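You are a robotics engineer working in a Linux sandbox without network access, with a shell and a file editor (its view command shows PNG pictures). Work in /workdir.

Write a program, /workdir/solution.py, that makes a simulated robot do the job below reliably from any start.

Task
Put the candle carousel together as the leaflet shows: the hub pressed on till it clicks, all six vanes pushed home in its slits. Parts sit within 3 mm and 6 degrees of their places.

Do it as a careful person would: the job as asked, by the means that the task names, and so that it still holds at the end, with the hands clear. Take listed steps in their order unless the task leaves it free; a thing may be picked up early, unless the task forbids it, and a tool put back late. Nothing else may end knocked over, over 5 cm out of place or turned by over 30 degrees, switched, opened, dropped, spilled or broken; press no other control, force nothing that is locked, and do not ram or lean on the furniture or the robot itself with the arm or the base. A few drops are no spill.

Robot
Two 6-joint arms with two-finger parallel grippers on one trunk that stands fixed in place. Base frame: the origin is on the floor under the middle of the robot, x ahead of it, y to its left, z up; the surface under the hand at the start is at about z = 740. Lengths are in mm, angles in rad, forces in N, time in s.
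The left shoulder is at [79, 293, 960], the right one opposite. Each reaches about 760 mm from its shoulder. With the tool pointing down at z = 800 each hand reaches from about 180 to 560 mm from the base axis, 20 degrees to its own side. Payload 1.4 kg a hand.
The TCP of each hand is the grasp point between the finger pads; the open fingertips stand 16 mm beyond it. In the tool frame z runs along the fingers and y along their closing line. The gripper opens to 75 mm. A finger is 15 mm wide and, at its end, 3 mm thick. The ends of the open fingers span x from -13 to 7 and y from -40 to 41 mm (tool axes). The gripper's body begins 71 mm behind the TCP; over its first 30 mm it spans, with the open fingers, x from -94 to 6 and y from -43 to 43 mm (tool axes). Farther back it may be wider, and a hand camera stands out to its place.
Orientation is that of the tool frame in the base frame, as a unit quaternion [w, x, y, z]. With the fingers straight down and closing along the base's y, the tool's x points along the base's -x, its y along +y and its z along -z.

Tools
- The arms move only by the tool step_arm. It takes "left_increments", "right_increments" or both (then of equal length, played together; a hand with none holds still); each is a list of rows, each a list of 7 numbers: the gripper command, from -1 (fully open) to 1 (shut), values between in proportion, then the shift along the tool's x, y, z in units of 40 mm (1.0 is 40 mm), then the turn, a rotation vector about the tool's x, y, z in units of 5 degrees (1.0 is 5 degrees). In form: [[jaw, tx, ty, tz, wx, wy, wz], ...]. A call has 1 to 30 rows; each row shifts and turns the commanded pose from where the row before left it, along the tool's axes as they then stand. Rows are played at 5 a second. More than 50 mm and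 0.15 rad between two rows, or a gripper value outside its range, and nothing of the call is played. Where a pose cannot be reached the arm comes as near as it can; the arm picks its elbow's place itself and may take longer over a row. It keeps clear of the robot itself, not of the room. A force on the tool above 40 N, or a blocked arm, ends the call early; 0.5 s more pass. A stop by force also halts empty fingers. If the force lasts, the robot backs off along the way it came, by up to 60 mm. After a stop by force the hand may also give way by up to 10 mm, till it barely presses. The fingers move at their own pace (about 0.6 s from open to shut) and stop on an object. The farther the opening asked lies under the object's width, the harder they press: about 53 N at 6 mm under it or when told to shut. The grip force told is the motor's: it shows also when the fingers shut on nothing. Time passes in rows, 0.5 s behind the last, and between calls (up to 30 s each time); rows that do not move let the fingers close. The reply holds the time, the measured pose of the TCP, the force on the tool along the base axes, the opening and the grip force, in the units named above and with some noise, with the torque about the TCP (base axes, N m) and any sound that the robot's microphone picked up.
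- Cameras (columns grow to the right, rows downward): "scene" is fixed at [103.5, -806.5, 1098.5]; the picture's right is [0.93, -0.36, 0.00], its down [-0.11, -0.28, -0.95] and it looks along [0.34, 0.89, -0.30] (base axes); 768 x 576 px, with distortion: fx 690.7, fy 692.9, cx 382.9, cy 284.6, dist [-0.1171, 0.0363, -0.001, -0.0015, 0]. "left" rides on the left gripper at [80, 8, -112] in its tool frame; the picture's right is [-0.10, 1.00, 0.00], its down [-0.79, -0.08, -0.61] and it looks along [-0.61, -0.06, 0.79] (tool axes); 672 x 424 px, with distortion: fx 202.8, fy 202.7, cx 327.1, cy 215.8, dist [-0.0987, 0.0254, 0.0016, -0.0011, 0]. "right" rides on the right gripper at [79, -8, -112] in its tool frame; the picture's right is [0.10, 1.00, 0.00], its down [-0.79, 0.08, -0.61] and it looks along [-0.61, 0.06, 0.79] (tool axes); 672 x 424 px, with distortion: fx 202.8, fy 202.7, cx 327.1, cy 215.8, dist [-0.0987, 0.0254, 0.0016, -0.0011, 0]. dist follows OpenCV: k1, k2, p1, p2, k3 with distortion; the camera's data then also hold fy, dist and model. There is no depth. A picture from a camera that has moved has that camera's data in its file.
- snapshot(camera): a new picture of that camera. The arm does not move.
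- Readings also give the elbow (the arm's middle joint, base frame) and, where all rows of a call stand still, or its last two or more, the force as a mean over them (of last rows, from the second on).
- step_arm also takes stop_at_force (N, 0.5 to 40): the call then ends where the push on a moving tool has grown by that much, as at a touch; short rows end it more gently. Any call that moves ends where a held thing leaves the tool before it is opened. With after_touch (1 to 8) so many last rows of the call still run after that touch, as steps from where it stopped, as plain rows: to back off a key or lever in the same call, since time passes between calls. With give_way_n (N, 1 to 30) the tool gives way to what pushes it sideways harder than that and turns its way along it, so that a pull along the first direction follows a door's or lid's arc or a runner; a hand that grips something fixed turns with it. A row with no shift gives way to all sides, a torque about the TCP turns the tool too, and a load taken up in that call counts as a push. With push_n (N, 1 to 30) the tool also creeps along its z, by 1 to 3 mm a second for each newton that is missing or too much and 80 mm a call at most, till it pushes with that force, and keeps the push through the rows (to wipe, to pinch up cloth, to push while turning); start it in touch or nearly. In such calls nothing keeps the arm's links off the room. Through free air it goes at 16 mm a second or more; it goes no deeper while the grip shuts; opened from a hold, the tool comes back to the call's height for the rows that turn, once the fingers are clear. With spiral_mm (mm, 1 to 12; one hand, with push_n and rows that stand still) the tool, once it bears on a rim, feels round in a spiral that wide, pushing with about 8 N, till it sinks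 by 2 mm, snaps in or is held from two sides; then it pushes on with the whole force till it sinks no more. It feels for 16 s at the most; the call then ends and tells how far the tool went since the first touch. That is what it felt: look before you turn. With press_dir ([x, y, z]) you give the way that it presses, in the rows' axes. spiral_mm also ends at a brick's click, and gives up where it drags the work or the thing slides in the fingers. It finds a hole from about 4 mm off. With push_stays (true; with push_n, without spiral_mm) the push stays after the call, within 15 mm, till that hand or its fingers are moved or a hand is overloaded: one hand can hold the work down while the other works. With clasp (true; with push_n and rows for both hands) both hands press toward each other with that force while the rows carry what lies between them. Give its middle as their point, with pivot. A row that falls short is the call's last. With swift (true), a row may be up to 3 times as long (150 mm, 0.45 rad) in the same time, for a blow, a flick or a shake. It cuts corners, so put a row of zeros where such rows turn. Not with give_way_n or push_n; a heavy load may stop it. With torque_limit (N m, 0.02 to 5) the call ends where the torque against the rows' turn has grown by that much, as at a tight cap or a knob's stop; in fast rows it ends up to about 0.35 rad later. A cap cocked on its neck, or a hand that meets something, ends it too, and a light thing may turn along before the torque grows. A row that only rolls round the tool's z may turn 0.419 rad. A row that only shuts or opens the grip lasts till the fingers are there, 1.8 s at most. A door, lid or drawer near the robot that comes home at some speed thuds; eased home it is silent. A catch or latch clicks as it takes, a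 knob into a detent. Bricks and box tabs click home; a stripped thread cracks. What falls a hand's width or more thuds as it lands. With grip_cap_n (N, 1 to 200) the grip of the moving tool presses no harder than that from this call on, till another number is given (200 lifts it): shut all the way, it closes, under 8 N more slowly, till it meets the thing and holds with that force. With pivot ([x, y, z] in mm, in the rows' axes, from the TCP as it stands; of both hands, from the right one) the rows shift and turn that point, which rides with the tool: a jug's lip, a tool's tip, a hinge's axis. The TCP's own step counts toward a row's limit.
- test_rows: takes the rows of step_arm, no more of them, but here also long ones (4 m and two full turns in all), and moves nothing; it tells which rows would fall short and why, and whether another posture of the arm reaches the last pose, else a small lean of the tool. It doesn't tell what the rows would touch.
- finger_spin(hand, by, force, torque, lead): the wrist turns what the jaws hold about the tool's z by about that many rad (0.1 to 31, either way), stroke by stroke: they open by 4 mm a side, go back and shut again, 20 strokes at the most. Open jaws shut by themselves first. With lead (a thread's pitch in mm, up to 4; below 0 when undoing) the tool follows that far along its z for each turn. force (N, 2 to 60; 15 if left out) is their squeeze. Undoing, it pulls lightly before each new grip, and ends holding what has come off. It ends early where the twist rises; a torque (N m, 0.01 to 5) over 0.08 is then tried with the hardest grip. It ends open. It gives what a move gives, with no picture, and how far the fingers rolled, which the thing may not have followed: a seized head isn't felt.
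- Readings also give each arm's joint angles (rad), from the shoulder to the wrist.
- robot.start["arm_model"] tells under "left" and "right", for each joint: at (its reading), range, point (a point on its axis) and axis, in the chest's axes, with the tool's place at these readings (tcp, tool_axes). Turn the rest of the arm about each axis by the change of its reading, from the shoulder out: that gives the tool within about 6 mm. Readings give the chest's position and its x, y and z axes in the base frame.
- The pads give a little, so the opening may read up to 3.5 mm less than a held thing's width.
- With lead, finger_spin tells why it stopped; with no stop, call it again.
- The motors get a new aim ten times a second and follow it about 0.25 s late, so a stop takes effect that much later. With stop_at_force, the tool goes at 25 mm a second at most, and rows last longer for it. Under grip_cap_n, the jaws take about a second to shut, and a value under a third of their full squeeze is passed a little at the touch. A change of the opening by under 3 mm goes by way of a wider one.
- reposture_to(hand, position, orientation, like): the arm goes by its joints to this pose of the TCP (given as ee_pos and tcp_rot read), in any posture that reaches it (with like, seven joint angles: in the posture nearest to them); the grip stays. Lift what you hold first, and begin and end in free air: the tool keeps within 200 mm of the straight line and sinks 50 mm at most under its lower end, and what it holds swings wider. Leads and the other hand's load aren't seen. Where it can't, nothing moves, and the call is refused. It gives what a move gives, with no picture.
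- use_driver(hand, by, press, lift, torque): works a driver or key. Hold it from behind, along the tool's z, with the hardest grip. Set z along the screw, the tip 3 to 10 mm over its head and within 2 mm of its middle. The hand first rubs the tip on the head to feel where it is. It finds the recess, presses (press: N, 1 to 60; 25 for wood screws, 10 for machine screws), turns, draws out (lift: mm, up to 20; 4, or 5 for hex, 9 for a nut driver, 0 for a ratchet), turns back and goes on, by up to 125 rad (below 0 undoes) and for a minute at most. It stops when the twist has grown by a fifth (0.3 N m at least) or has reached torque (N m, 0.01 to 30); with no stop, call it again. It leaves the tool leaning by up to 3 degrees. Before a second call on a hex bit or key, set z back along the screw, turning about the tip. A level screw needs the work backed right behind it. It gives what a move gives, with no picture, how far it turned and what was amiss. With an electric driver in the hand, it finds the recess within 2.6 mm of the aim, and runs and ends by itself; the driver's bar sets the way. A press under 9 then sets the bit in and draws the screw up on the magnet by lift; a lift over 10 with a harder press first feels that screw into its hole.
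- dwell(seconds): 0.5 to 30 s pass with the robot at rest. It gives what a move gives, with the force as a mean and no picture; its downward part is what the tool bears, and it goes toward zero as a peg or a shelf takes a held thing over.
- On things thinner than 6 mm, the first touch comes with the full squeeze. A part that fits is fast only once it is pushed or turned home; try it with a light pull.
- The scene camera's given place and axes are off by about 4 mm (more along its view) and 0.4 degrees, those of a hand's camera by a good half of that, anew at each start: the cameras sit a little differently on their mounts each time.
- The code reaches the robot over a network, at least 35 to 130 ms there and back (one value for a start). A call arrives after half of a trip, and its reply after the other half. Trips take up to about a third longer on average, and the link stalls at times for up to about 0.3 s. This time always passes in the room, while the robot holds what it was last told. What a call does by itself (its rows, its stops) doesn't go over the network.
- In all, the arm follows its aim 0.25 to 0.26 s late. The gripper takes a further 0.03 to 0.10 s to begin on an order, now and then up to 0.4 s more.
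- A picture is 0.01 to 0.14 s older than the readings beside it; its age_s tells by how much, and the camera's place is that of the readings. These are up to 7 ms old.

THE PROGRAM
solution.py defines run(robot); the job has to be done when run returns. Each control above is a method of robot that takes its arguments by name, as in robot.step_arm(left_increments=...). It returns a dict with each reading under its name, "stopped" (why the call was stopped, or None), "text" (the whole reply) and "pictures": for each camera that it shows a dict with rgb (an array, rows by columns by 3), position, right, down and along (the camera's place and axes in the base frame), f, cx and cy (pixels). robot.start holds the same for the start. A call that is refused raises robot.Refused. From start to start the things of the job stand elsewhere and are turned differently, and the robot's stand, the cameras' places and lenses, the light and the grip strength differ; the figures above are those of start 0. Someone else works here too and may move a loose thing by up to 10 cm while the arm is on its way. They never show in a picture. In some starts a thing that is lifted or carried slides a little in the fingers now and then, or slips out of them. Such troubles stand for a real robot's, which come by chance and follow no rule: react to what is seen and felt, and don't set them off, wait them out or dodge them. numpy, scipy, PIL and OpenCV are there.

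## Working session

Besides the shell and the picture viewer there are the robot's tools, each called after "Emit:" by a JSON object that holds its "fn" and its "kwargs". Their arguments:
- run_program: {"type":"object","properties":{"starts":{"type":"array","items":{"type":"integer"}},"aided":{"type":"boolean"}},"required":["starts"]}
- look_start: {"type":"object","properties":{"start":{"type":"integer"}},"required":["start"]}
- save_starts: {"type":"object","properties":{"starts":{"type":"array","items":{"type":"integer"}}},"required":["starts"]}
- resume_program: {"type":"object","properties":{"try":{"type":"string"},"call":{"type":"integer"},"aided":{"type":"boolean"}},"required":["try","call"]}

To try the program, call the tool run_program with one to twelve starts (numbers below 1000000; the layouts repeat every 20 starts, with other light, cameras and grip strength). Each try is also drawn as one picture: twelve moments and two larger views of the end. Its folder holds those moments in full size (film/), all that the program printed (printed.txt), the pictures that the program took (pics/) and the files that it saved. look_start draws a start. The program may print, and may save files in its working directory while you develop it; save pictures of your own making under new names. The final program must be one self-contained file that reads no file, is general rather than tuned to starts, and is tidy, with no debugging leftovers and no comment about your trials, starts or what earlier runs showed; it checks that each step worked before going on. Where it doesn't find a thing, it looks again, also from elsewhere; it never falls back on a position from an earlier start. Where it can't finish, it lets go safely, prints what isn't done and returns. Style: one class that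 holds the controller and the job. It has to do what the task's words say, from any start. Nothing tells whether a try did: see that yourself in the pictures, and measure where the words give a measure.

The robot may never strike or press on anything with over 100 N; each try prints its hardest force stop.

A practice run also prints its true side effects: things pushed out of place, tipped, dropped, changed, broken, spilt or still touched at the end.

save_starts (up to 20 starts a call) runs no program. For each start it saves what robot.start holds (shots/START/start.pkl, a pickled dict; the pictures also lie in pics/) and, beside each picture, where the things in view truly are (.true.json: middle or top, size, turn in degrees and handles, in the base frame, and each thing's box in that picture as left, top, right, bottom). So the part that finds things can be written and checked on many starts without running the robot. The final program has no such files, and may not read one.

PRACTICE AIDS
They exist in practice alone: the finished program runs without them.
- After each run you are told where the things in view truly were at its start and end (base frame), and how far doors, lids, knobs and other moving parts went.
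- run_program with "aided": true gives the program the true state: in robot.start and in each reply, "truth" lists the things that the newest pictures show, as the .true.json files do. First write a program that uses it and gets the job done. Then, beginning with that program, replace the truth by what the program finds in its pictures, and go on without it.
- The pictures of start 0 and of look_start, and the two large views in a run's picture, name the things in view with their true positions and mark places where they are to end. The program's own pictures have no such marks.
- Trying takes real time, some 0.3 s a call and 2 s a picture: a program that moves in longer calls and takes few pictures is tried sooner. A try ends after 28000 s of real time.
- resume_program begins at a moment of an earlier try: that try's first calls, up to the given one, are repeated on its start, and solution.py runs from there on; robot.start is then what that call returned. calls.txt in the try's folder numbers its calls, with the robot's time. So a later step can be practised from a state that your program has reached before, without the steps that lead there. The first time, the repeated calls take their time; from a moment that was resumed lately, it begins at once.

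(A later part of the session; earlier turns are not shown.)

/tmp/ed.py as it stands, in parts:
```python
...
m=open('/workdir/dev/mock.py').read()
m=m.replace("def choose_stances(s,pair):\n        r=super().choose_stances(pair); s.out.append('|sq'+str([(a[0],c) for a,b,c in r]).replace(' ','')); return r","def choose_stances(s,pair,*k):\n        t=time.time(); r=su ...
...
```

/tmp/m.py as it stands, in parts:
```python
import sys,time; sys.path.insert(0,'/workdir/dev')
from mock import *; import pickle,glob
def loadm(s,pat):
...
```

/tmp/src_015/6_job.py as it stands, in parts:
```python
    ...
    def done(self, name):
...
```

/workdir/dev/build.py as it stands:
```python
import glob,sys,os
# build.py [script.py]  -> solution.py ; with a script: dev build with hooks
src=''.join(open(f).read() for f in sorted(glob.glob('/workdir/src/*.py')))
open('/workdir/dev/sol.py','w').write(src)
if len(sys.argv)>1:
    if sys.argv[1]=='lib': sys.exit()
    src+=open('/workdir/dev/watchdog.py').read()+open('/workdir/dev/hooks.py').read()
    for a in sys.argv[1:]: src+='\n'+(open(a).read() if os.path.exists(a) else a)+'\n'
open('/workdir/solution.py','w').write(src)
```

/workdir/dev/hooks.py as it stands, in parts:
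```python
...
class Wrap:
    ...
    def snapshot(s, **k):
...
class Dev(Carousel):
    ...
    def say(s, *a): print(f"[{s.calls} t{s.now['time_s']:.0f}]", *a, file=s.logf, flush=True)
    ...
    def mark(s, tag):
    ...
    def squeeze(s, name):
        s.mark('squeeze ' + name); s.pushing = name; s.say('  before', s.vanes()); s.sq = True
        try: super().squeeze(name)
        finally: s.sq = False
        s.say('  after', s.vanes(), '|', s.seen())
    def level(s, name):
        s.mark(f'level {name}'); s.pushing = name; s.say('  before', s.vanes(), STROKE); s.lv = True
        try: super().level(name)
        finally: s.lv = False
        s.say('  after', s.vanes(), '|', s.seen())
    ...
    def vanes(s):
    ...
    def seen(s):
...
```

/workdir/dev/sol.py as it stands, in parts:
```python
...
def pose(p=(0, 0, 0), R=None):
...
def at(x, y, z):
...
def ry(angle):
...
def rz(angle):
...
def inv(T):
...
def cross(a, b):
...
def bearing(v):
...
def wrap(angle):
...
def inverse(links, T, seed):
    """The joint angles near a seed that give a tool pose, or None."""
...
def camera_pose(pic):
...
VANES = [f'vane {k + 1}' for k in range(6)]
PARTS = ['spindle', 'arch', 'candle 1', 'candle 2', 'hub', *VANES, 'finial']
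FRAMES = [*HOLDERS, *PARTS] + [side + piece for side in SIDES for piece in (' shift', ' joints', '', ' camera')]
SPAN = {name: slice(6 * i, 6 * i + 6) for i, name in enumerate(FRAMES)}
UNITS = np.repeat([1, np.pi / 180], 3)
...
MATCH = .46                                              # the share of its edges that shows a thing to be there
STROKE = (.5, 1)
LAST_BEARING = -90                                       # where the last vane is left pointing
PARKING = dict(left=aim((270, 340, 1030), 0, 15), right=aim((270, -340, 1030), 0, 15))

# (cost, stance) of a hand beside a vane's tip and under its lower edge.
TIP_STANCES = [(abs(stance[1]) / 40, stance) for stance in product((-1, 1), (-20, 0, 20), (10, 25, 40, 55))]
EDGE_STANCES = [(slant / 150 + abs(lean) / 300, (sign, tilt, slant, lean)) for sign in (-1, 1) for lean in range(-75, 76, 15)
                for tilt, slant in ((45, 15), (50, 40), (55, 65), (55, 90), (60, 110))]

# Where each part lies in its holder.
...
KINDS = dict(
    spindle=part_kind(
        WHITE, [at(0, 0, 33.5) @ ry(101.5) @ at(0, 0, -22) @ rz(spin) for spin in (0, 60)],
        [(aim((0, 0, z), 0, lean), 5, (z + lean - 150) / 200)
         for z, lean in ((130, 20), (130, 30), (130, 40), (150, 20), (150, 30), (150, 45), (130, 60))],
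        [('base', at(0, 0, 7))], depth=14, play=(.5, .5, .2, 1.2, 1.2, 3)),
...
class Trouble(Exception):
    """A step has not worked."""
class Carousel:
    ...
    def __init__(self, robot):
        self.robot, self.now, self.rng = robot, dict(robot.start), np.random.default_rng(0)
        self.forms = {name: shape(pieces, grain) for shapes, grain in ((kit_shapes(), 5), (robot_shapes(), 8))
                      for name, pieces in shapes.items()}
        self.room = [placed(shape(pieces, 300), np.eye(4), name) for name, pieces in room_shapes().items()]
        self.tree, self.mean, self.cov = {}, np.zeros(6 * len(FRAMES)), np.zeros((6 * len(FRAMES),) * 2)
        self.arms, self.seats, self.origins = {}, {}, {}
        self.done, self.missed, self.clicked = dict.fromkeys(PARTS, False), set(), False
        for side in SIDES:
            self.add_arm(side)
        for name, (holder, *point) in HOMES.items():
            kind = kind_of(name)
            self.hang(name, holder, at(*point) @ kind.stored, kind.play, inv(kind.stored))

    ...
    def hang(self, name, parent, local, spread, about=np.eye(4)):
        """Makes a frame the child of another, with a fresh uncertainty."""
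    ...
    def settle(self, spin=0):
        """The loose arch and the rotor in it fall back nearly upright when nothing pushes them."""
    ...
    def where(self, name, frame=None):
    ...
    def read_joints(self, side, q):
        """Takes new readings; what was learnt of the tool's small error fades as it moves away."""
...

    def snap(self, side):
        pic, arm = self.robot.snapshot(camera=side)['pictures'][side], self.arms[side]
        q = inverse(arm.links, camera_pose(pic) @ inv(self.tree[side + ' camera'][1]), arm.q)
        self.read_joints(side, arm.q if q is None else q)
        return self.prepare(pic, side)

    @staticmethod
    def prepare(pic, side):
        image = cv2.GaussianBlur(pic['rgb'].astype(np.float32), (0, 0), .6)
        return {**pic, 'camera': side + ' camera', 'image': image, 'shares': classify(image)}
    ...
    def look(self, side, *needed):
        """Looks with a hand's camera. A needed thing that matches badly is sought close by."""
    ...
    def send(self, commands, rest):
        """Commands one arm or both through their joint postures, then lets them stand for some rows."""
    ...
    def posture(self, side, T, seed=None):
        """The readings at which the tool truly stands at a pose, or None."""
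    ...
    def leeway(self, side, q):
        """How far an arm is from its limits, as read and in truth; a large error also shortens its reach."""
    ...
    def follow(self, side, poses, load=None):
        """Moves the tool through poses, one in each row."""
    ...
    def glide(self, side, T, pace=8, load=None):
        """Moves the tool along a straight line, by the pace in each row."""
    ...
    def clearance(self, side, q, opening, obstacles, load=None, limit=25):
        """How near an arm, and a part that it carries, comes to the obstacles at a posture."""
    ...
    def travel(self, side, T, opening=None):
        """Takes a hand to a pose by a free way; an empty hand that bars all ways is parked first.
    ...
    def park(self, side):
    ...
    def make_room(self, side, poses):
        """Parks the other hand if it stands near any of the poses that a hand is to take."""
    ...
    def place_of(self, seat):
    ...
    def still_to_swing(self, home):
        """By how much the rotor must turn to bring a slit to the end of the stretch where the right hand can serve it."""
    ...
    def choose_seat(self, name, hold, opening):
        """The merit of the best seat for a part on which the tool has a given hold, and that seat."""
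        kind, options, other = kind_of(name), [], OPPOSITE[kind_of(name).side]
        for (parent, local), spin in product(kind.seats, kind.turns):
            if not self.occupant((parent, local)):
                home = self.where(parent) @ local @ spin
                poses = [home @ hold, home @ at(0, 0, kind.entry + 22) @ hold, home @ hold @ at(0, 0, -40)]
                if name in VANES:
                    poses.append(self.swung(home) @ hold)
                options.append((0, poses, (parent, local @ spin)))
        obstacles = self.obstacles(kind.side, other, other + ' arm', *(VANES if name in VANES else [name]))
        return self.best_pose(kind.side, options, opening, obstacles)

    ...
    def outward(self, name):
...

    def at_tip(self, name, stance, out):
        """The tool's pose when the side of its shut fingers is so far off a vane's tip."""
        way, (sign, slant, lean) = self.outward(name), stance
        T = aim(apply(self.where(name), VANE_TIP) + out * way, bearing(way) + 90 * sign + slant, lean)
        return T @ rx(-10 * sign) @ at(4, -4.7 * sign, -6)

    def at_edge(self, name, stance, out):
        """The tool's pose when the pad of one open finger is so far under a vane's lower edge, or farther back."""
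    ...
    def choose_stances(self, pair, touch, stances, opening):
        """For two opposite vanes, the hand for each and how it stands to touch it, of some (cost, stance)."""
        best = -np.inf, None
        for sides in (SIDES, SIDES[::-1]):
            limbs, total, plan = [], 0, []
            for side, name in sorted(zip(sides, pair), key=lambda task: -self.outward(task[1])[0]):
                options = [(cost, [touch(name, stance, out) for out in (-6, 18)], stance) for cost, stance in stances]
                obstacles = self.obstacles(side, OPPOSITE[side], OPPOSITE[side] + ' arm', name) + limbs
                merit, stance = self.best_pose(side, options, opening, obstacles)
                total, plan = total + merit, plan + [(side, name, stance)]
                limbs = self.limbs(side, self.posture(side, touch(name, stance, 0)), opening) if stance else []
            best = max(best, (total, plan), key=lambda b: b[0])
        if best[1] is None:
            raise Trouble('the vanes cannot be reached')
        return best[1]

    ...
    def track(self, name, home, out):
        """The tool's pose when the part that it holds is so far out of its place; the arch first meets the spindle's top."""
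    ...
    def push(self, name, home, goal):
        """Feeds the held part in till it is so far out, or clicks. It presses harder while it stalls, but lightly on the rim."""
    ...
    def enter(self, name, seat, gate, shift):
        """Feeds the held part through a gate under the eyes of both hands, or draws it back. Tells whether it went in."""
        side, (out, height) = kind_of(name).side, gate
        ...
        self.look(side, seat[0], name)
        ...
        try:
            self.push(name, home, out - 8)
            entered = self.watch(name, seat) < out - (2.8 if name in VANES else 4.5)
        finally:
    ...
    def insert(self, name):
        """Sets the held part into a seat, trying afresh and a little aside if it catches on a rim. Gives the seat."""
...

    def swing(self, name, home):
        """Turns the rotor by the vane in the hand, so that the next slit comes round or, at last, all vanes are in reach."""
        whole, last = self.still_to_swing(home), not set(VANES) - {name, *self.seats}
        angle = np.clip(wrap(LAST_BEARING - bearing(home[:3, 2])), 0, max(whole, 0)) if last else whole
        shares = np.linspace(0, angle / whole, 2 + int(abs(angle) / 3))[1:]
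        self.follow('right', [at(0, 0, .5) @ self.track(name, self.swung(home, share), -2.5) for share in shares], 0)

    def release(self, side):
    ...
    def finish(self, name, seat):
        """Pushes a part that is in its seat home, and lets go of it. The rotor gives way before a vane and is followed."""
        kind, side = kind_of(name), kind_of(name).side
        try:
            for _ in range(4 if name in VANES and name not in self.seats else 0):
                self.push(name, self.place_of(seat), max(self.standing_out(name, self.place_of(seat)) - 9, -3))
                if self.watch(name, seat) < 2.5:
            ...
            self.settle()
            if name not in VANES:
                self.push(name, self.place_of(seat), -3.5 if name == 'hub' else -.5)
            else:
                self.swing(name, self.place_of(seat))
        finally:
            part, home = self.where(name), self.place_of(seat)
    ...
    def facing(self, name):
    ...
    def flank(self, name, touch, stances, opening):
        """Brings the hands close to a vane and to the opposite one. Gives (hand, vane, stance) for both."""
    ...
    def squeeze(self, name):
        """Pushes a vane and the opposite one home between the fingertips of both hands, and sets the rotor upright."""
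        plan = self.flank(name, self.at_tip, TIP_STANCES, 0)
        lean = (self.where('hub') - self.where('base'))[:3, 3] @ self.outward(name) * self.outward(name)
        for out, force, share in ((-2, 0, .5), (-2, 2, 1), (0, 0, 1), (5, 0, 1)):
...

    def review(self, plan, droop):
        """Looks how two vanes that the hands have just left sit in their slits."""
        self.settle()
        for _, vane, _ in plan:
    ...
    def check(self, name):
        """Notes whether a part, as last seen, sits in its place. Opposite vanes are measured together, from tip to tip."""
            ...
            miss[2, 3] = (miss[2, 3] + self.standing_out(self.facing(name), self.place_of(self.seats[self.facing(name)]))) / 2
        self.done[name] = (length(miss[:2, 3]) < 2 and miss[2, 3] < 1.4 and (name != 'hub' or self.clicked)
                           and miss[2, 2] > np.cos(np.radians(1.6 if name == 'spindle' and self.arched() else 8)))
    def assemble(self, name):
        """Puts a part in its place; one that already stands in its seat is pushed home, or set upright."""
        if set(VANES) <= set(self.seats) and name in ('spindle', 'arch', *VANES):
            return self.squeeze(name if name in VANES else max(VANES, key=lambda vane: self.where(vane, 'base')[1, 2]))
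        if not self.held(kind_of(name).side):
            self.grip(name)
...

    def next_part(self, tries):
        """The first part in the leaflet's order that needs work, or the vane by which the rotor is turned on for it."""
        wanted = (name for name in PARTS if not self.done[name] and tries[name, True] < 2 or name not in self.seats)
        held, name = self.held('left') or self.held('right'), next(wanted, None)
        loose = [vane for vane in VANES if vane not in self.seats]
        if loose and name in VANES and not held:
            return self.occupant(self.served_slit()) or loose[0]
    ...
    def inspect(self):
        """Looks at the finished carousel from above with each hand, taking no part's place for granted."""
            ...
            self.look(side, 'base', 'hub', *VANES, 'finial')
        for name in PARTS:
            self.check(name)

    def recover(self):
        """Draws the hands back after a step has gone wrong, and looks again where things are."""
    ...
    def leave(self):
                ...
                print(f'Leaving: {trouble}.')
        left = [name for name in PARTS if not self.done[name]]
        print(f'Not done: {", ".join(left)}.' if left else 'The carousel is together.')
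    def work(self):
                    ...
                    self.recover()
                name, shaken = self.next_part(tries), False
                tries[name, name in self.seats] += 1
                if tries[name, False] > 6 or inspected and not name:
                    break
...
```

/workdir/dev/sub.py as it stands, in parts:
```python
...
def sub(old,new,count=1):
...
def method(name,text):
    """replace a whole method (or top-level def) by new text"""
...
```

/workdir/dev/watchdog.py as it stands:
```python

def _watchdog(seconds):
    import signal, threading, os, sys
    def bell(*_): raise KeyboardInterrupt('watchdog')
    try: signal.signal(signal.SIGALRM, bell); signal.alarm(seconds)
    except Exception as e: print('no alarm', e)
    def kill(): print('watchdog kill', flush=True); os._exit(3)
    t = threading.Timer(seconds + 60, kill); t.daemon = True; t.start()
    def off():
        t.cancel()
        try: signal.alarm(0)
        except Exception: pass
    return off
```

```bash
cd /workdir; python3 - <<'E'
import glob,re,numpy as np
from collections import defaultdict
D=defaultdict(list)
for d in sorted(glob.glob('runs/022_*')):
    cur=''
    for l in open(d+'/log.txt'):
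        if '=====' in l: cur=l.split('=====')[1].split()
        if '  after' in l:
            z={int(a):float(b) for a,b in re.findall(r'(\d):(-?[\d.]+)/',l.split('|')[1])}
            if cur[0]=='inspect':
                for k in (1,2,3): D['inspect'].append((z[k]+z[k+3])/2)
            else:
                k=(int(cur[2])-1)%3+1; D[cur[0]].append((z[k]+z[k+3])/2)
    print(d[-3:],sum('===== squeeze' in l for l in open(d+'/log.txt')),[l.strip()[:80] for l in open(d+'/log.txt') if 'TROUBLE' in l or 'NOTDONE' in l])
for k,v in D.items(): print(k,len(v),np.percentile(v,[0,10,50,90,97,100]).round(2))
E
grep -h "===== " runs/022_start160/log.txt | cut -c1-60 | sed -n '34,48p'
```

```text
160 3 ['[249 t341]   TROUBLE the hub is not where it was', '[360 t493]   NOTDONE vane 1 [-0.1 -0.   0.5  2.5  2.4 -0.7] ar[414 26 824]83/0 v', '[412 t558]   NOTDONE vane 2 [-0.  -0.   0.2  2.9  2.7  1.1] ar[417 26 824]84/3 v', '[452 t614]   NOTDONE vane 3 [ 0.  -0.1  0.2  2.3  3.1  0.9] ar[417 26 824]84/3 v', '[490 t660]   NOTDONE vane 4 [-0.  -0.2  0.2  0.3  3.1  1.2] ar[415 26 824]84/1 v', '[529 t708]   NOTDONE vane 5 [-0.  -0.2  0.3  1.3  2.9  0.8] ar[414 26 824]83/0 v', '[568 t755]   NOTDONE vane 6 [ 0.  -0.2  0.6  1.9  3.   1.2] ar[414 26 824]84/0 v']
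161 3 ['[362 t471]   NOTDONE vane 1 [-0.  -0.2 -0.2  1.8  2.8  0.3] ar[466 33 824]-108/0', '[404 t526]   NOTDONE vane 2 [-0.  -0.2  0.   1.9  2.9 -0. ] ar[468 32 824]-108/2', '[496 t628]   NOTDONE vane 3 [-0.  -0.1  0.3  2.8  2.9  0.4] ar[467 32 824]-108/1', '[540 t686]   NOTDONE vane 4 [-0.1  0.  -0.4  2.3  3.2  1.1] ar[466 33 824]-108/0', '[599 t756]   NOTDONE vane 5 [-0.1 -0.3  0.1  1.1  2.7  0.8] ar[464 33 824]-108/2', '[664 t827]   NOTDONE vane 6 [-0.  -0.3  0.6  0.1  3.3 -0.1] ar[466 33 824]-108/0']
162 3 ['[286 t409]   NOTDONE vane 1 [0.1 0.2 0.2 5.4 2.9 1.2] ar[429 68 824]-79/0 va[464', '[335 t477]   NOTDONE vane 2 [-0.   0.2 -0.1  4.5  3.7  0.3] ar[432 69 824]-79/3 ', '[377 t533]   NOTDONE vane 3 [-0.  -0.1  0.   2.   3.4 -0.3] ar[430 68 824]-79/1 ', '[449 t625]   NOTDONE vane 4 [-0.1 -0.2  0.7  1.9  3.   1.3] ar[431 69 824]-79/2 ', '[495 t688]   NOTDONE vane 5 [-0.  -0.1  0.1  1.3  3.2  0.3] ar[429 68 824]-79/0 ', '[549 t755]   NOTDONE vane 6 [ 0.  -0.4  0.4 -1.5  2.9  0.9] ar[429 68 824]-79/0 ']
163 3 ['[298 t407]   NOTDONE vane 1 [ 0.1  0.1  1.   4.7  2.6 -1.7] ar[449 48 824]-81/0 ', '[343 t464]   NOTDONE vane 2 [-0.  -0.2  0.4  1.5  3.1  1. ] ar[451 49 824]-81/2 ', '[381 t513]   NOTDONE vane 3 [-0.  -0.2  0.2  1.1  3.1  0.4] ar[451 49 824]-81/2 ', '[421 t562]   NOTDONE vane 4 [-0.  -0.3  0.3 -0.5  3.1  0.8] ar[452 49 824]-81/3 ', '[486 t638]   NOTDONE vane 5 [-0.  -0.1  0.5  1.7  2.8  0.7] ar[449 48 824]-81/0 ', '[525 t685]   NOTDONE vane 6 [ 0.1 -0.3  0.3  0.1  3.1 -0.2] ar[449 48 824]-81/0 ']
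164 3 ['[314 t444]   NOTDONE vane 1 [-0.   0.1  0.5  4.1  2.9 -0.5] ar[442 81 824]90/0 v', '[360 t508]   NOTDONE vane 2 [-0.  -0.   0.4  2.9  3.   0.9] ar[445 81 824]90/2 v', '[399 t558]   NOTDONE vane 3 [-0.   0.2  0.6  5.4  2.9  1. ] ar[445 81 824]90/2 v', '[445 t617]   NOTDONE vane 4 [-0.  -0.3  0.  -1.2  3.2  1.1] ar[443 81 824]90/1 v', '[486 t675]   NOTDONE vane 5 [-0.   0.   0.6  3.5  3.   1.1] ar[440 81 824]90/2 v', '[534 t732]   NOTDONE vane 6 [ 0.1 -0.2  1.5  0.4  3.5  1.1] ar[442 81 824]90/0 v']
165 3 ['[302 t447]   NOTDONE vane 1 [0.  0.1 0.5 4.2 3.1 0.3] ar[399 72 824]51/1 va[440 ', '[343 t503]   NOTDONE vane 2 [0.  0.1 0.4 4.7 3.1 0.4] ar[398 72 824]51/1 va[451 ', '[411 t594]   NOTDONE vane 3 [-0.  -0.1 -0.3  2.1  3.5  0.7] ar[398 73 824]51/0 v', '[462 t663]   NOTDONE vane 4 [-0.  -0.3  0.7  0.6  3.   0.1] ar[398 73 824]51/0 v', '[522 t738]   NOTDONE vane 5 [ 0.  -0.2  0.2  0.7  3.1  0.6] ar[398 73 824]51/0 v', '[591 t821]   NOTDONE vane 6 [ 0.1 -0.1  0.1 -0.7  2.7 -0.2] ar[398 73 824]51/0 v']
166 3 ['[311 t407]   NOTDONE vane 1 [0.1 0.2 0.7 5.  3.2 0.6] ar[426 53 824]-85/0 va[465', '[375 t483]   NOTDONE vane 2 [ 0.   0.  -0.   3.3  3.1  2. ] ar[429 53 824]-85/2 ', '[422 t545]   NOTDONE vane 3 [-0.  -0.1  0.4  1.7  3.   0.8] ar[429 53 824]-85/3 ', '[468 t603]   NOTDONE vane 4 [-0.  -0.   0.3  2.8  3.3 -0.2] ar[427 53 824]-85/1 ', '[545 t691]   NOTDONE vane 5 [ 0.  -0.1  0.7  3.   3.   1.1] ar[426 53 824]-85/0 ', '[601 t751]   NOTDONE vane 6 [ 0.  -0.3  0.2  0.8  3.   0.1] ar[426 53 824]-85/0 ']
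167 3 ['[308 t399]   NOTDONE vane 1 [ 0.  -0.   0.2  1.4  3.   0.8] ar[445 58 824]-100/0', '[352 t452]   NOTDONE vane 2 [ 0.  -0.1  0.2  2.1  2.8  0.1] ar[448 57 824]-100/2', '[400 t508]   NOTDONE vane 3 [ 0.  -0.   0.4  2.2  2.6  0.7] ar[448 57 824]-100/3', '[449 t572]   NOTDONE vane 4 [-0.  -0.3  0.3  0.3  2.8 -0.3] ar[447 57 824]-100/2', '[490 t625]   NOTDONE vane 5 [-0.1  0.   0.7  3.   3.1 -0.7] ar[442 58 824]-100/2', '[567 t712]   NOTDONE vane 6 [ 0.1 -0.3  2.2  0.4  3.5 -0.8] ar[444 57 824]-100/0']
168 3 ['[298 t396]   NOTDONE vane 1 [-0.   0.   0.3  3.2  3.1  0.5] ar[405 20 824]-102/3', '[362 t468]   NOTDONE vane 2 [-0.  -0.1  0.4  3.4  3.1  0.4] ar[405 20 824]-102/2', '[398 t514]   NOTDONE vane 3 [ 0.  -0.1  0.1  3.2  2.8  0.2] ar[405 20 824]-102/2', '[455 t584]   NOTDONE vane 4 [ 0.  -0.2  0.   0.7  3.   0.3] ar[403 21 824]-102/0', '[499 t644]   NOTDONE vane 5 [-0.  -0.3  0.4  0.9  3.   0.9] ar[403 21 824]-102/0', '[547 t699]   NOTDONE vane 6 [ 0.1 -0.2  0.2 -1.2  2.8  0.1] ar[402 21 824]-102/0']
169 3 ['[229 t253]   TROUBLE the arch does not go in', '[398 t428]   TROUBLE the arch does not go in', '[591 t638]   TROUBLE the arch does not go in', '[905 t1029]   NOTDONE vane 1 [0.1 0.2 0.8 5.3 2.9 0. ] ar[391 34 824]-100/0 va[4', '[943 t1082]   NOTDONE vane 2 [ 0.  -0.1  0.2  1.3  2.9  0.7] ar[393 34 824]-100/', '[980 t1130]   NOTDONE vane 3 [ 0.  -0.3  0.4  1.2  2.8  0.5] ar[394 34 824]-100/', '[1019 t1178]   NOTDONE vane 4 [ 0.  -0.2  0.6  1.3  2.9  0.7] ar[393 34 824]-100', '[1055 t1224]   NOTDONE vane 5 [-0.  -0.3  0.3 -0.8  2.7  0.7] ar[392 34 824]-100', '[1093 t1271]   NOTDONE vane 6 [ 0.1 -0.2  0.5 -0.   3.   0.7] ar[392 34 824]-100']
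squeeze 30 [0.2  0.35 0.8  1.05 1.12 1.25]
level 111 [-0.9  -0.25  0.2   0.7   1.07  1.4 ]
inspect 60 [0.05 0.4  0.65 0.81 1.05 1.1 ]
[529 t708] ===== pick vane 6 real 856
[540 t725] ===== place vane 6 real 869
[555 t742] ===== finish vane 6 real 894
[568 t755] ===== squeeze vane 1 real 913
[588 t785] ===== squeeze vane 2 real 940
[604 t812] ===== squeeze vane 3 real 963
[621 t843] ===== level vane 5 real 989
[636 t867] ===== level vane 6 real 1010
[649 t890] ===== level vane 4 real 1030
[671 t922] ===== pick finial real 1057
[683 t942] ===== place finial real 1073
[709 t982] ===== finish finial real 1114
[719 t993] ===== inspect real 1125
[726 t1012] ===== level vane 6 real 1137
[739 t1034] ===== level vane 5 real 1157
```

```bash
cd /workdir; cat > /tmp/e23.py <<'E'
import sys; sys.path.insert(0,'/workdir/dev')
from sub import *
method('snap','''
    def snap(self, side):
        """Takes a picture. The axes that come with it tell the hand's turn more finely than the joints' readings do."""
        pic, arm = self.robot.snapshot(camera=side)['pictures'][side], self.arms[side]
        axes = (camera_pose(pic) @ inv(self.tree[side + ' camera'][1]))[:3, :3]
        q = inverse(arm.links, pose(self.now[side + '_ee_pos'], axes), arm.q)
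        self.read_joints(side, arm.q if q is None else q)
        return self.prepare(pic, side)
''')
sub('''STROKE = (.5, 1)
LAST_BEARING = -90                                       # where the last vane is left pointing
''','''LAST_BEARING = -90                                       # where the last vane is left pointing
FAR_BEARING = 4                                          # the farthest round that the right hand gets under a vane
''')
sub('''PARTS = ['spindle', 'arch', 'candle 1', 'candle 2', 'hub', *VANES, 'finial']
''','''PARTS = ['spindle', 'arch', 'candle 1', 'candle 2', 'hub', *VANES, 'finial']
STEPS = [*PARTS[:-1], 'levelling', 'finial']
''')
sub('''EDGE_STANCES = [(slant / 150 + abs(lean) / 300, (sign, tilt, slant, lean)) for sign in (-1, 1) for lean in range(-75, 76, 15)
                for tilt, slant in ((45, 15), (50, 40), (55, 65), (55, 90), (60, 110))]
''','''EDGE_STANCES = [(cost + abs(lean) / 300, (sign, tilt, slant, lean)) for sign in (-1, 1) for lean in range(-60, 76, 15)
                for cost, tilt, slant in ((0, 45, 15), (.2, 50, 40), (.6, 35, 15), (1, 50, 55))]
TURNING_STANCE = (-1, 45, 15, 30)
''')
sub('''dict.fromkeys(PARTS, False)''','''dict.fromkeys(STEPS, False)''')
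method('swung','''
    def spun(self, T, angle):
        """A pose turned about the carousel's axis."""
        axis = pose(self.where('base')[:3, 3])
        return axis @ rz(angle) @ inv(axis) @ T

    def swung(self, home, share=1):
        """Where a vane's place is after a share of its swing."""
        return self.spun(home, share * self.still_to_swing(home))
''')
sub('''        shares = np.linspace(0, angle / whole, 2 + int(abs(angle) / 3))[1:]
        self.follow('right', [at(0, 0, .5) @ self.track(name, self.swung(home, share), -2.5) for share in shares], 0)
''','''        self.circle('right', at(0, 0, .5) @ self.track(name, home, -2.5), angle)
''')
sub('''    def swing(self, name, home):
        """Turns''','''    def circle(self, side, T, angle):
        self.follow(side, [self.spun(T, part) for part in np.linspace(0, angle, 2 + int(abs(angle) / 3))[1:]], 0)

    def swing(self, name, home):
        """Turns''')
sub('''    def at_tip(self''','''    def vane_toward(self, way):
        return min(VANES, key=lambda name: abs(wrap(bearing(self.outward(name)) - way)))

    def droop(self, name):
        """By how many degrees a vane hangs down, as last seen."""
        return -np.degrees(np.arcsin(self.where(name, 'hub')[2, 2]))

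    def at_tip(self''')
method('level','''
    def turn_rotor(self, way):
        """Pushes the rotor on with a finger of the left hand, till a vane on the near side points a given way."""
        vane = self.vane_toward(way - 26)
        self.make_room('left', [self.spun(self.at_edge(vane, TURNING_STANCE, 18), angle) for angle in (0, 30, 60)])
        self.travel('left', self.at_edge(vane, TURNING_STANCE, 18), 75)
        for _ in range(3):
            self.look('left', 'hub', vane)
            angle = wrap(way - bearing(self.outward(vane)))
            if angle < 2:
                break
            self.glide('left', self.at_edge(vane, TURNING_STANCE, 3), 6)
            self.circle('left', self.at_edge(vane, TURNING_STANCE, 0), angle)
            self.settle(angle)
        self.glide('left', self.at_edge(vane, TURNING_STANCE, 18))

    def flick(self, name):
        """Raises a vane and the opposite one.

        A finger under each blade carries it up along the slant of its slit, where friction then holds it. The touch is
        brief, since the other vanes sink as long as it lasts.
        """
        plan, commands = self.flank(name, self.at_edge, EDGE_STANCES, 75), {}
        for side, vane, stance in plan:
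            arm, T, rise = self.arms[side], self.at_edge(vane, stance, 0), 3 + 66 * np.radians(self.droop(vane))
            up, aside = np.array([0, 0, rise]), .8 * rise * cross(np.array([0, 0, 1]), self.outward(vane))
            shifts = [share * (up + aside) for share in (.2, .6, 1)] + [.6 * aside - [0, 0, 8]]
            path = [self.posture(side, at(*shift) @ T, arm.q) for shift in shifts]
            if min(self.leeway(side, q) for q in path) < 0:
                raise Trouble(f'the {side} hand cannot reach that far')
            commands[side] = path + arm.sag
        self.send(commands, 0)
        for side, vane, stance in plan:
            self.glide(side, self.where(side) @ at(0, 0, -30))
        self.review(plan, ry(3.2), 3)

    def level(self):
        """Raises the vanes, which sink in the play of their slits. Each stroke turns the rotor on, into the left's reach."""
        self.turn_rotor(FAR_BEARING + 180)
        for way, most in ((0, 3.5), (-60, 4), (60, 4.5)):
            vane = self.vane_toward(FAR_BEARING + way)
            for _ in range(2):
                self.flick(vane)
                if max(self.droop(vane), self.droop(self.facing(vane))) < most:
                    break
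        self.done['levelling'] = True
''')
sub('''    def review(self, plan, droop):
        """Looks how two vanes that the hands have just left sit in their slits."""
        self.settle()''','''    def review(self, plan, droop, spin=0):
        """Looks how two vanes that the hands have just left sit in their slits."""
        self.settle(spin)''')
sub('''        plan = self.flank(name, self.at_tip, TIP_STANCES, 0)
''','''        plan, self.done['levelling'] = self.flank(name, self.at_tip, TIP_STANCES, 0), False
''')
sub('miss[2, 3] < 1.4','miss[2, 3] < 1.6')
sub('''            self.push(name, home, out - 8)''','''            self.push(name, home, max(out - 8, 2))''')
sub('''            if name not in VANES:
                self.push(name, self.place_of(seat), -3.5 if name == 'hub' else -.5)
            else:
                self.swing(name, self.place_of(seat))
''','''            if name in VANES:
                self.swing(name, self.place_of(seat))
            elif name != 'finial' or name in self.seats:
                self.push(name, self.place_of(seat), -3.5 if name == 'hub' else -.5)
''')
sub('''        """Pushes a part that is in its seat home, and lets go of it. The rotor gives way before a vane and is followed."""
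''','''        """Pushes a part that is in its seat home, and lets go of it.

        The rotor gives way before a vane and is followed. The finial is left to sink by itself, which spares the vanes.
        """
''')
sub('''        """Puts a part in its place; one that already stands in its seat is pushed home, or set upright."""
''','''        """Puts a part in its place; one that already stands in its seat is pushed home, or set upright."""
        if name == 'levelling':
            return self.level()
''')
sub('''        """The first part in the leaflet's order that needs work, or the vane by which the rotor is turned on for it."""
        wanted = (name for name in PARTS if not self.done[name] and tries[name, True] < 2 or name not in self.seats)
        held, name = self.held('left') or self.held('right'), next(wanted, None)
        loose = [vane for vane in VANES if vane not in self.seats]
''','''        """The first step in the leaflet's order that needs work, or the vane by which the rotor is turned on for it."""
        wanted = (name for name in STEPS
                  if self.unplaced(name) or not self.done[name] and tries[name, False] < (2 if name in PARTS else 4))
        held, name = self.held('left') or self.held('right'), next(wanted, None)
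        loose = [vane for vane in VANES if self.unplaced(vane)]
''')
sub('''    def next_part(self''','''    def unplaced(self, name):
        return name in PARTS and name not in self.seats

    def next_step(self''')
sub('self.next_part(tries)','self.next_step(tries)')
sub('''                tries[name, name in self.seats] += 1
                if tries[name, False] > 6 or''','''                tries[name, self.unplaced(name)] += 1
                if tries[name, True] > 6 or''')
sub('''        for name in PARTS:
            self.check(name)
''','''        for name in PARTS:
            self.check(name)
        self.done['levelling'] = max(map(self.droop, VANES)) < 5.2
''')
sub('''[name for name in PARTS if not self.done[name]]''','''[name for name in STEPS if not self.done[name]]''')
sub('''    def level(s, name):
        s.mark(f'level {name}'); s.pushing = name; s.say('  before', s.vanes(), STROKE); s.lv = True
        try: super().level(name)''','''    def turn_rotor(s, way):
        s.mark('turn rotor'); s.say('  t0', s.vanes(), round(bearing(s.outward(s.vane_toward(10))))); super().turn_rotor(way); s.say('  t1', s.vanes(), round(bearing(s.outward(s.vane_toward(10)))))
    def flick(s, name):
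        s.mark(f'level {name}'); s.pushing = name; s.say('  before', s.vanes()); s.lv = True
        try: super().flick(name)''')
sub('''s.say('  after', s.vanes(), '|', s.seen())
        for n in s.seats''','''s.say('  after', s.vanes(), '|', s.seen(), 'droop', np.array([s.droop(v) for v in VANES]))
        for n in s.seats''')
E
python3 /tmp/e23.py; cat /tmp/full.py; python3 dev/build.py lib; cat > /tmp/n3.py <<'E'
import sys; sys.path.insert(0,'/tmp')
from m import *
for s in eval(sys.argv[1]):
  try: m=loadm(s,'squeeze')
  except Exception: continue
  m.done['levelling']=False; t=time.time()
  for k in range(2):
    try: m.level()
    except Trouble as e: m.out.append('TROUBLE '+str(e))
    m.seats['finial']=KINDS['finial'].seats[0]; m.hang('finial',*m.seats['finial'],np.zeros(6)); m.out.append('\n     ')
    if k==0: m.inspect()
  print(s,m.where('base')[:2,3],f'sim{m.t:.0f} {time.time()-t:.0f}s',' '.join(m.out).strip(),flush=True)
E
export OMP_NUM_THREADS=1; python3 /tmp/n3.py 'range(150,160)' > /tmp/o1 2>&1 & python3 /tmp/n3.py 'range(160,170)' > /tmp/o2 2>&1; wait; cat /tmp/o1 /tmp/o2 | sed -E 's/\(l,1[0-9][0-9],\(-1,45,15,30\),[0-9.]*\)/L/g; s/\(l,-1[0-9][0-9],\(-1,45,15,30\),[0-9.]*\)/L/g; s/\(r,-1[0-9][0-9],\(-1,45,15,30\),[0-9.]*\)/R/g; s/\(r,-5[0-9],\(1,45,15,0\),[0-9.]*\)/R/g'
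```

```text
LIMIT = 5400
def script(c): c.work()
150 [463.  41.] sim167 6s P |[(r,6,(1,50,40,-45),0.45),L]1s |[R,L]1s |[(l,72,(-1,50,40,60),0.3),R]1s 
      P P P |[(r,4,(1,50,40,-45),0.51),L]1s |[R,L]1s |[(l,70,(-1,50,40,75),0.22),R]1s
151 [385.  48.] sim195 7s P |[(r,4,(1,45,15,-15),0.55),(l,-176,(1,45,15,15),0.28)]1s |[R,L]1s |[(l,70,(-1,50,40,60),0.27),R]1s 
      P P P |[(r,4,(1,45,15,-15),0.51),(l,-176,(1,45,15,15),0.29)]1s |[R,L]1s |[(l,70,(-1,50,40,60),0.27),R]1s
152 [437.  71.] sim174 6s P |[(r,4,(1,50,40,-45),0.7),L]1s |[R,L]1s |[(l,70,(-1,50,40,75),0.18),R]1s 
      P P P |[(r,4,(1,50,40,-45),0.71),L]1s |[R,L]1s |[(l,70,(-1,50,40,75),0.18),R]1s
153 [436.  11.] sim195 7s P |[(r,4,(1,50,40,-45),0.64),(l,-176,(1,45,15,15),0.29)]1s |[R,L]1s |[(l,70,(-1,50,40,60),0.26),R]1s 
      P P P |[(r,4,(1,50,40,-45),0.64),(l,-176,(1,45,15,15),0.3)]1s |[R,L]1s |[(l,70,(-1,50,40,60),0.26),R]1s
154 [432.  53.] sim174 6s P |[(r,4,(1,50,40,-45),0.73),L]1s |[R,L]1s |[(l,70,(-1,50,40,75),0.2),R]1s 
      P P P |[(r,4,(1,50,40,-45),0.7),L]1s |[R,L]1s |[(l,70,(-1,50,40,75),0.2),R]1s
155 [431.  40.] sim125 4s P |[(r,4,(1,45,15,-15),0.14),L]1s |[R,L]1s |[(l,70,(-1,50,40,60),0.29),R]1s 
      P P P |[(r,4,(1,45,15,-15),0.08),L]1s TROUBLE the right hand cannot reach that far
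156 [393.  62.] sim197 7s P |[(r,4,(1,45,15,-15),0.38),(l,-176,(1,45,15,15),0.3)]1s |[R,L]1s |[(l,70,(-1,50,40,60),0.29),R]1s 
      P P P |[(r,4,(1,45,15,-15),0.34),(l,-176,(1,45,15,15),0.31)]1s |[R,L]1s |[(l,70,(-1,50,40,60),0.29),R]1s
157 [434.   7.] sim190 7s P |[(r,6,(1,50,40,-45),0.6),(l,-174,(1,45,15,15),0.31)]1s |[R,L]1s |[(l,72,(-1,50,40,60),0.29),R]1s 
      P P P |[(r,4,(1,45,15,-15),0.16),(l,-176,(1,45,15,15),0.27)]1s |[R,L]1s |[(l,70,(-1,50,40,60),0.28),R]1s
158 [470.  57.] sim171 6s P |[(r,3,(1,50,40,-45),0.09),L]1s |[R,L]1s |[(l,69,(-1,50,40,75),0.17),R]1s 
      P P P |[(r,4,(1,50,40,-45),0.06),L]1s |[R,L]1s |[(l,70,(-1,50,40,75),0.18),R]1s
159 [443.  29.] sim166 6s P |[(r,8,(1,50,40,-45),0.6),L]1s |[(r,-49,(1,45,15,0),0.96),L]1s |[(l,74,(-1,50,40,60),0.31),R]1s 
      P P P |[(r,4,(1,50,40,-45),0.65),L]1s |[R,L]1s |[(l,70,(-1,50,40,60),0.3),R]1s
160 [413.  28.] sim192 6s P |[(r,4,(1,45,15,-15),0.25),(l,-176,(1,45,15,15),0.26)]1s |[R,L]1s |[(l,70,(-1,50,40,60),0.3),R]1s 
      P P P |[(r,4,(1,45,15,-15),0.2),(l,-176,(1,45,15,15),0.27)]1s |[R,L]1s |[(l,70,(-1,50,40,60),0.3),R]1s
161 [467.  34.] sim173 6s P |[(r,4,(1,50,40,-45),0.58),L]1s |[R,L]1s |[(l,70,(-1,50,40,75),0.24),R]1s 
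      P P P |[(r,4,(1,50,40,-45),0.55),L]1s |[R,L]1s |[(l,70,(-1,50,40,75),0.23),R]1s
162 [432.  55.] sim172 6s P |[(r,4,(1,50,40,-45),0.58),L]1s |[R,L]1s |[(l,70,(-1,50,40,60),0.29),R]1s 
      P P P |[(r,4,(1,50,40,-45),0.55),L]1s |[R,L]1s |[(l,70,(-1,50,40,60),0.29),R]1s
163 [448.  45.] sim173 6s P |[(r,4,(1,50,40,-45),0.54),L]1s |[R,L]1s |[(l,70,(-1,50,40,60),0.29),R]1s 
      P P P |[(r,4,(1,50,40,-45),0.51),L]1s |[R,L]1s |[(l,70,(-1,50,40,60),0.29),R]1s
164 [441.  86.] sim172 6s P |[(r,4,(1,50,40,-45),0.4),L]1s |[R,L]1s |[(l,70,(-1,50,40,75),0.17),R]1s 
      P P P |[(r,4,(1,50,40,-45),0.37),L]1s |[R,L]1s |[(l,70,(-1,50,40,75),0.16),R]1s
165 [400.  79.] sim195 7s P |[(r,4,(1,45,15,-15),0.29),(l,-176,(1,45,15,15),0.27)]1s |[R,L]1s |[(l,70,(-1,50,40,60),0.3),R]1s 
      P P P |[(r,4,(1,45,15,-15),0.24),(l,-176,(1,45,15,15),0.27)]1s |[R,L]1s |[(l,70,(-1,50,40,60),0.3),R]1s
166 [427.  57.] sim173 6s P |[(r,4,(1,50,40,-45),0.53),L]1s |[R,L]1s |[(l,70,(-1,50,40,60),0.27),R]1s 
      P P P |[(r,4,(1,50,40,-45),0.51),L]1s |[R,L]1s |[(l,70,(-1,50,40,60),0.27),R]1s
167 [446.  61.] sim174 6s P |[(r,4,(1,50,40,-45),0.7),L]1s |[R,L]1s |[(l,70,(-1,50,40,75),0.2),R]1s 
      P P P |[(r,4,(1,50,40,-45),0.68),L]1s |[R,L]1s |[(l,70,(-1,50,40,75),0.19),R]1s
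168 [406.  28.] sim193 6s P |[(r,4,(1,45,15,-15),0.46),(l,-176,(1,45,15,15),0.32)]1s |[R,L]1s |[(l,70,(-1,50,40,60),0.29),R]1s 
      P P P |[(r,4,(1,45,15,-15),0.43),(l,-176,(1,45,15,15),0.33)]1s |[R,L]1s |[(l,70,(-1,50,40,60),0.29),R]1s
169 [397.  32.] sim193 6s P |[(r,4,(1,45,15,-15),0.5),(l,-176,(1,45,15,15),0.31)]1s |[R,L]1s |[(l,70,(-1,50,40,60),0.29),R]1s 
      P P P |[(r,4,(1,45,15,-15),0.47),(l,-176,(1,45,15,15),0.32)]1s |[R,L]1s |[(l,70,(-1,50,40,60),0.29),R]1s
```

```bash
cd /workdir; python3 - <<'E'
import sys; sys.path.insert(0,'/workdir/dev')
from sub import *
sub('for out in (-6, 18)]','for out in (-12, 18)]')
E
python3 dev/build.py lib; cat > /tmp/n4.py <<'E'
import sys; sys.path.insert(0,'/tmp')
from m import *
for s in (150,152,155,158,161,164,167):
  m=loadm(s,'squeeze'); print(s,m.where('base')[:2,3])
  for fin in (0,1):
    if fin: m.seats['finial']=KINDS['finial'].seats[0]; m.hang('finial',*m.seats['finial'],np.zeros(6))
    m.settle(5-bearing(m.outward('vane 6'))); name='vane 6'; side='right'; res=[]
    obstacles=m.obstacles(side,'left','left arm',name)
    for (tilt,slant),lean in product(((45,15),(50,40),(35,15),(40,30),(50,55),(45,28)),(-60,-52,-45,-37,-30,-22,-15)):
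        Q=[m.posture(side,m.at_edge(name,(1,tilt,slant,lean),o)) for o in (-12,18)]; lw=min(m.leeway(side,q) for q in Q)
        if lw>.04:
            cl=[m.clearance(side,q,75,obstacles,limit=16) for q in Q]
            who=min(obstacles,key=lambda b:m.clearance(side,Q[int(np.argmin(cl))],75,[b],limit=16)).frame
            res.append((round(min(lw,.25)/.25+(min(cl)-16)/8,1),round(lw,2),round(cl[0]),round(cl[1]),who[:2],tilt,slant,lean))
    print(' ',fin,str(sorted(res)[::-1][:5]).replace('np.float64','').replace(' ','').replace("'",''))
E
OMP_NUM_THREADS=1 python3 /tmp/n4.py
```

```text
150 [463.  41.]
  0 [((1.0),(0.34),16,16,ba,40,30,-37),((1.0),(0.26),16,16,ba,50,55,-52),((0.8),(0.48),15,16,va,50,40,-45),((0.8),(0.41),14,14,va,45,28,-37),((0.5),(0.19),14,14,va,35,15,-30)]
  1 [((1.0),(0.34),16,16,ba,40,30,-37),((1.0),(0.26),16,16,ba,50,55,-52),((0.8),(0.48),15,16,va,50,40,-45),((0.8),(0.41),14,14,va,45,28,-37),((0.5),(0.19),14,14,va,35,15,-30)]
152 [437.  71.]
  0 [((1.0),(0.58),16,16,ba,40,30,-37),((1.0),(0.49),16,16,ba,50,55,-52),((1.0),(0.35),16,16,ba,50,40,-37),((1.0),(0.32),16,16,ba,45,28,-30),((0.9),(0.65),15,16,va,50,40,-45)]
  1 [((1.0),(0.58),16,16,ba,40,30,-37),((1.0),(0.49),16,16,ba,50,55,-52),((1.0),(0.35),16,16,ba,50,40,-37),((1.0),(0.32),16,16,ba,45,28,-30),((0.9),(0.65),15,16,va,50,40,-45)]
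155 [431.  40.]
  0 [((1.0),(0.71),16,16,ba,40,30,-37),((1.0),(0.64),16,16,va,50,40,-45),((1.0),(0.5),16,16,ba,50,40,-37),((1.0),(0.5),16,16,ba,45,28,-30),((1.0),(0.48),16,16,ba,50,55,-52)]
  1 [((1.0),(0.71),16,16,ba,40,30,-37),((1.0),(0.64),16,16,va,50,40,-45),((1.0),(0.5),16,16,ba,50,40,-37),((1.0),(0.49),16,16,ba,45,28,-30),((1.0),(0.48),16,16,ba,50,55,-52)]
158 [470.  57.]
  0 [((0.3),(0.38),11,13,va,50,55,-60),((0.1),(0.06),15,16,va,50,40,-45),((-0.1),(0.35),7,9,va,40,30,-45),((-0.4),(0.41),5,6,va,45,28,-45),((-0.4),(0.16),10,8,va,35,15,-37)]
  1 [((0.3),(0.38),11,13,va,50,55,-60),((0.1),(0.06),15,16,va,50,40,-45),((-0.1),(0.35),7,9,va,40,30,-45),((-0.4),(0.41),5,6,va,45,28,-45),((-0.4),(0.16),10,8,va,35,15,-37)]
161 [467.  34.]
  0 [((1.0),(0.53),16,16,ba,50,40,-45),((1.0),(0.4),16,16,ba,40,30,-37),((1.0),(0.31),16,16,ba,50,55,-52),((0.9),(0.46),16,16,va,45,28,-37),((0.9),(0.26),15,15,va,35,15,-30)]
  1 [((1.0),(0.53),16,16,ba,50,40,-45),((1.0),(0.4),16,16,ba,40,30,-37),((1.0),(0.31),16,16,ba,50,55,-52),((0.9),(0.46),16,16,va,45,28,-37),((0.9),(0.26),15,15,va,35,15,-30)]
164 [441.  86.]
  0 [((1.0),(0.32),16,16,va,50,40,-45),((0.9),(0.22),16,16,va,45,28,-37),((0.7),(0.18),16,16,ba,50,55,-52),((0.6),(0.56),13,14,va,50,55,-60),((0.5),(0.12),16,16,ba,40,30,-37)]
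  1 [((1.0),(0.32),16,16,va,50,40,-45),((0.9),(0.22),16,16,va,45,28,-37),((0.7),(0.18),16,16,ba,50,55,-52),((0.6),(0.56),13,14,va,50,55,-60),((0.5),(0.12),16,16,ba,40,30,-37)]
167 [446.  61.]
  0 [((1.0),(0.63),16,16,ba,50,40,-45),((1.0),(0.51),16,16,ba,50,55,-52),((1.0),(0.49),16,16,ba,40,30,-37),((0.9),(0.56),15,16,va,45,28,-37),((0.9),(0.36),15,15,va,35,15,-30)]
  1 [((1.0),(0.63),16,16,ba,50,40,-45),((1.0),(0.51),16,16,ba,50,55,-52),((1.0),(0.49),16,16,ba,40,30,-37),((0.9),(0.56),15,16,va,45,28,-37),((0.9),(0.36),15,15,va,35,15,-30)]
```

```bash
cd /workdir; python3 - <<'E'
import sys; sys.path.insert(0,'/workdir/dev')
from sub import *
sub('for out in (-12, 18)]','for out in (-6, 6, 18)]')
sub('''(sign, tilt, slant, lean)) for sign in (-1, 1) for lean in range(-60, 76, 15)
                for cost, tilt, slant in ((0, 45, 15), (.2, 50, 40), (.6, 35, 15), (1, 50, 55))]''','''(sign, tilt, slant, lean)) for sign in (-1, 1) for lean in range(-60, 77, 8)
                for cost, tilt, slant in ((0, 45, 15), (.1, 45, 28), (.2, 50, 40), (1, 50, 55))]''')
sub('''for q in path) < 0:
                raise Trouble(f'the {side} hand cannot reach that far')
            commands''','''for q in path) < -.1:
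                raise Trouble(f'the {side} hand cannot reach that far')
            commands''')
sub('''        self.make_room('left', [self.spun(self.at_edge(vane, TURNING_STANCE, 18), angle) for angle in (0, 30, 60)])
''','''        self.park('right')
''')
E
python3 dev/build.py lib; export OMP_NUM_THREADS=1; (python3 /tmp/n3.py 'range(150,160)' > /tmp/o1 2>&1; python3 dev/mock.py '[3]' >> /tmp/o1 2>&1) & python3 /tmp/n3.py 'range(160,170)' > /tmp/o2 2>&1;  python3 dev/mock.py '[18]' >> /tmp/o2 2>&1; wait; cat /tmp/o1 /tmp/o2 | grep -c TROUBLE; cat /tmp/o1 /tmp/o2 | grep -oE "\([lr],-?[0-9]+,\([-0-9,]*\)" | sed -E 's/\(([lr]),(-?[0-9]*)[0-9],/\1 \2x /' | sort | uniq -c; tail -n 2 /tmp/o1 /tmp/o2 | cut -c1-1500
```

```text
0
      4 l -17x (-1,45,15,20)
     28 l -17x (-1,45,15,28)
      9 l -17x (1,45,15,12)
      1 l -17x (1,50,40,20)
      1 l 12x (-1,45,15,20)
     40 l 12x (-1,45,15,28)
      1 l 13x (-1,45,15,28)
      2 l 15x (1,0,10)
      2 l 3x (-1,0,40)
      1 l 6x (-1,50,40,68)
      1 l 7x (-1,50,40,52)
     20 l 7x (-1,50,40,60)
     20 l 7x (-1,50,40,68)
      1 l 9x (-1,0,40)
      1 l 9x (-1,0,55)
      3 r -10x (-1,45,15,28)
     39 r -11x (-1,45,15,28)
      2 r -15x (-1,0,10)
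      1 r -3x (1,0,40)
      1 r -3x (1,0,55)
      1 r -4x (1,45,15,-4)
      2 r -5x (1,45,15,-4)
     39 r -5x (1,45,15,4)
      2 r -9x (1,0,10)
      7 r x (1,45,15,-12)
      4 r x (1,45,15,-20)
     10 r x (1,45,28,-28)
      1 r x (1,45,28,-44)
      6 r x (1,50,40,-36)
     13 r x (1,50,40,-44)
      1 r x (1,50,40,-52)
==> /tmp/o1 <==
The carousel is together.
3 33s sim700 |sp  w187@-144^9 l-36/20m1.0 |ar  w197@-167^8 l-81/35m0.9 |ca  P w236@-115^12 l-31/45m1.0 |ca  w287@-178^28 l-101/55m0.9 |hu  P w228@-107^13 l-36/15m1.0 |va [-5,-0,57] P w235@111^46 r-11/38m1.0 |va [-5,-0,57] w235@126^46 r7/38m0.9 |va [-5,-0,57] w235@126^46 r7/38m0.9 |va [-5,-0,57] w235@126^46 r7/38m0.9 |va [-5,-0,57] w235@126^46 r7/38m0.9 |va [-5,-0,57] w235@126^46 r7/38m0.9 |[(l,30,(-1,0,40),0.67),(r,-150,(-1,0,10),0.57)]0s |[(r,-30,(1,0,40),0.48),(l,150,(1,0,10),0.62)]0s |[(r,-90,(1,0,10),0.46),(l,90,(-1,0,40),0.99)]0s P |[(r,4,(1,50,40,-36),0.23),(l,-176,(-1,45,15,28),0.69)]2s |[(r,-53,(1,45,15,4),0.89),(l,127,(-1,45,15,28),0.66)]2s |[(l,70,(-1,50,40,68),0.23),(r,-110,(-1,45,15,28),0.92)]2s |fi  P w236@-115^12 l-32/25m-0.6 P P P

==> /tmp/o2 <==
The carousel is together.
18 34s sim703 |sp  w187@-144^9 l-37/20m1.0 |ar  P w197@-90^19 l-7/68m0.3 |ca  w236@-115^12 l-32/45m1.0 |ca  w197@-121^38 l-97/45m0.4 |hu  w228@-107^13 l-37/20m1.0 |va [-5,-0,57] P w286@106^15 r-12/38m1.0 |va [-5,-0,57] w235@127^46 r6/38m0.9 |va [-5,-0,57] w235@127^46 r6/38m0.9 |va [-5,-0,57] w235@127^46 r6/38m0.9 |va [-5,-0,57] w235@127^46 r6/38m0.9 |va [-5,-0,57] w235@127^46 r6/38m0.9 |[(l,30,(-1,0,40),0.51),(r,-150,(-1,0,10),0.52)]0s |[(r,-30,(1,0,55),0.78),(l,150,(1,0,10),0.55)]0s |[(r,-90,(1,0,10),0.37),(l,90,(-1,0,55),0.77)]0s P |[(r,4,(1,50,40,-44),0.44),(l,-176,(-1,45,15,28),0.73)]2s |[(r,-53,(1,45,15,4),0.88),(l,127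,(-1,45,15,28),0.64)]2s |[(l,70,(-1,50,40,68),0.22),(r,-110,(-1,45,15,28),1.03)]2s |fi  P w236@-115^12 l-32/25m-0.6 P P P
```

```bash
cd /workdir
rm -rf /tmp/src_023; cp -r src /tmp/src_023; python3 dev/build.py /tmp/full.py; python3 -c "import ast;ast.parse(open('solution.py').read())"
```

```text
(no output)
```

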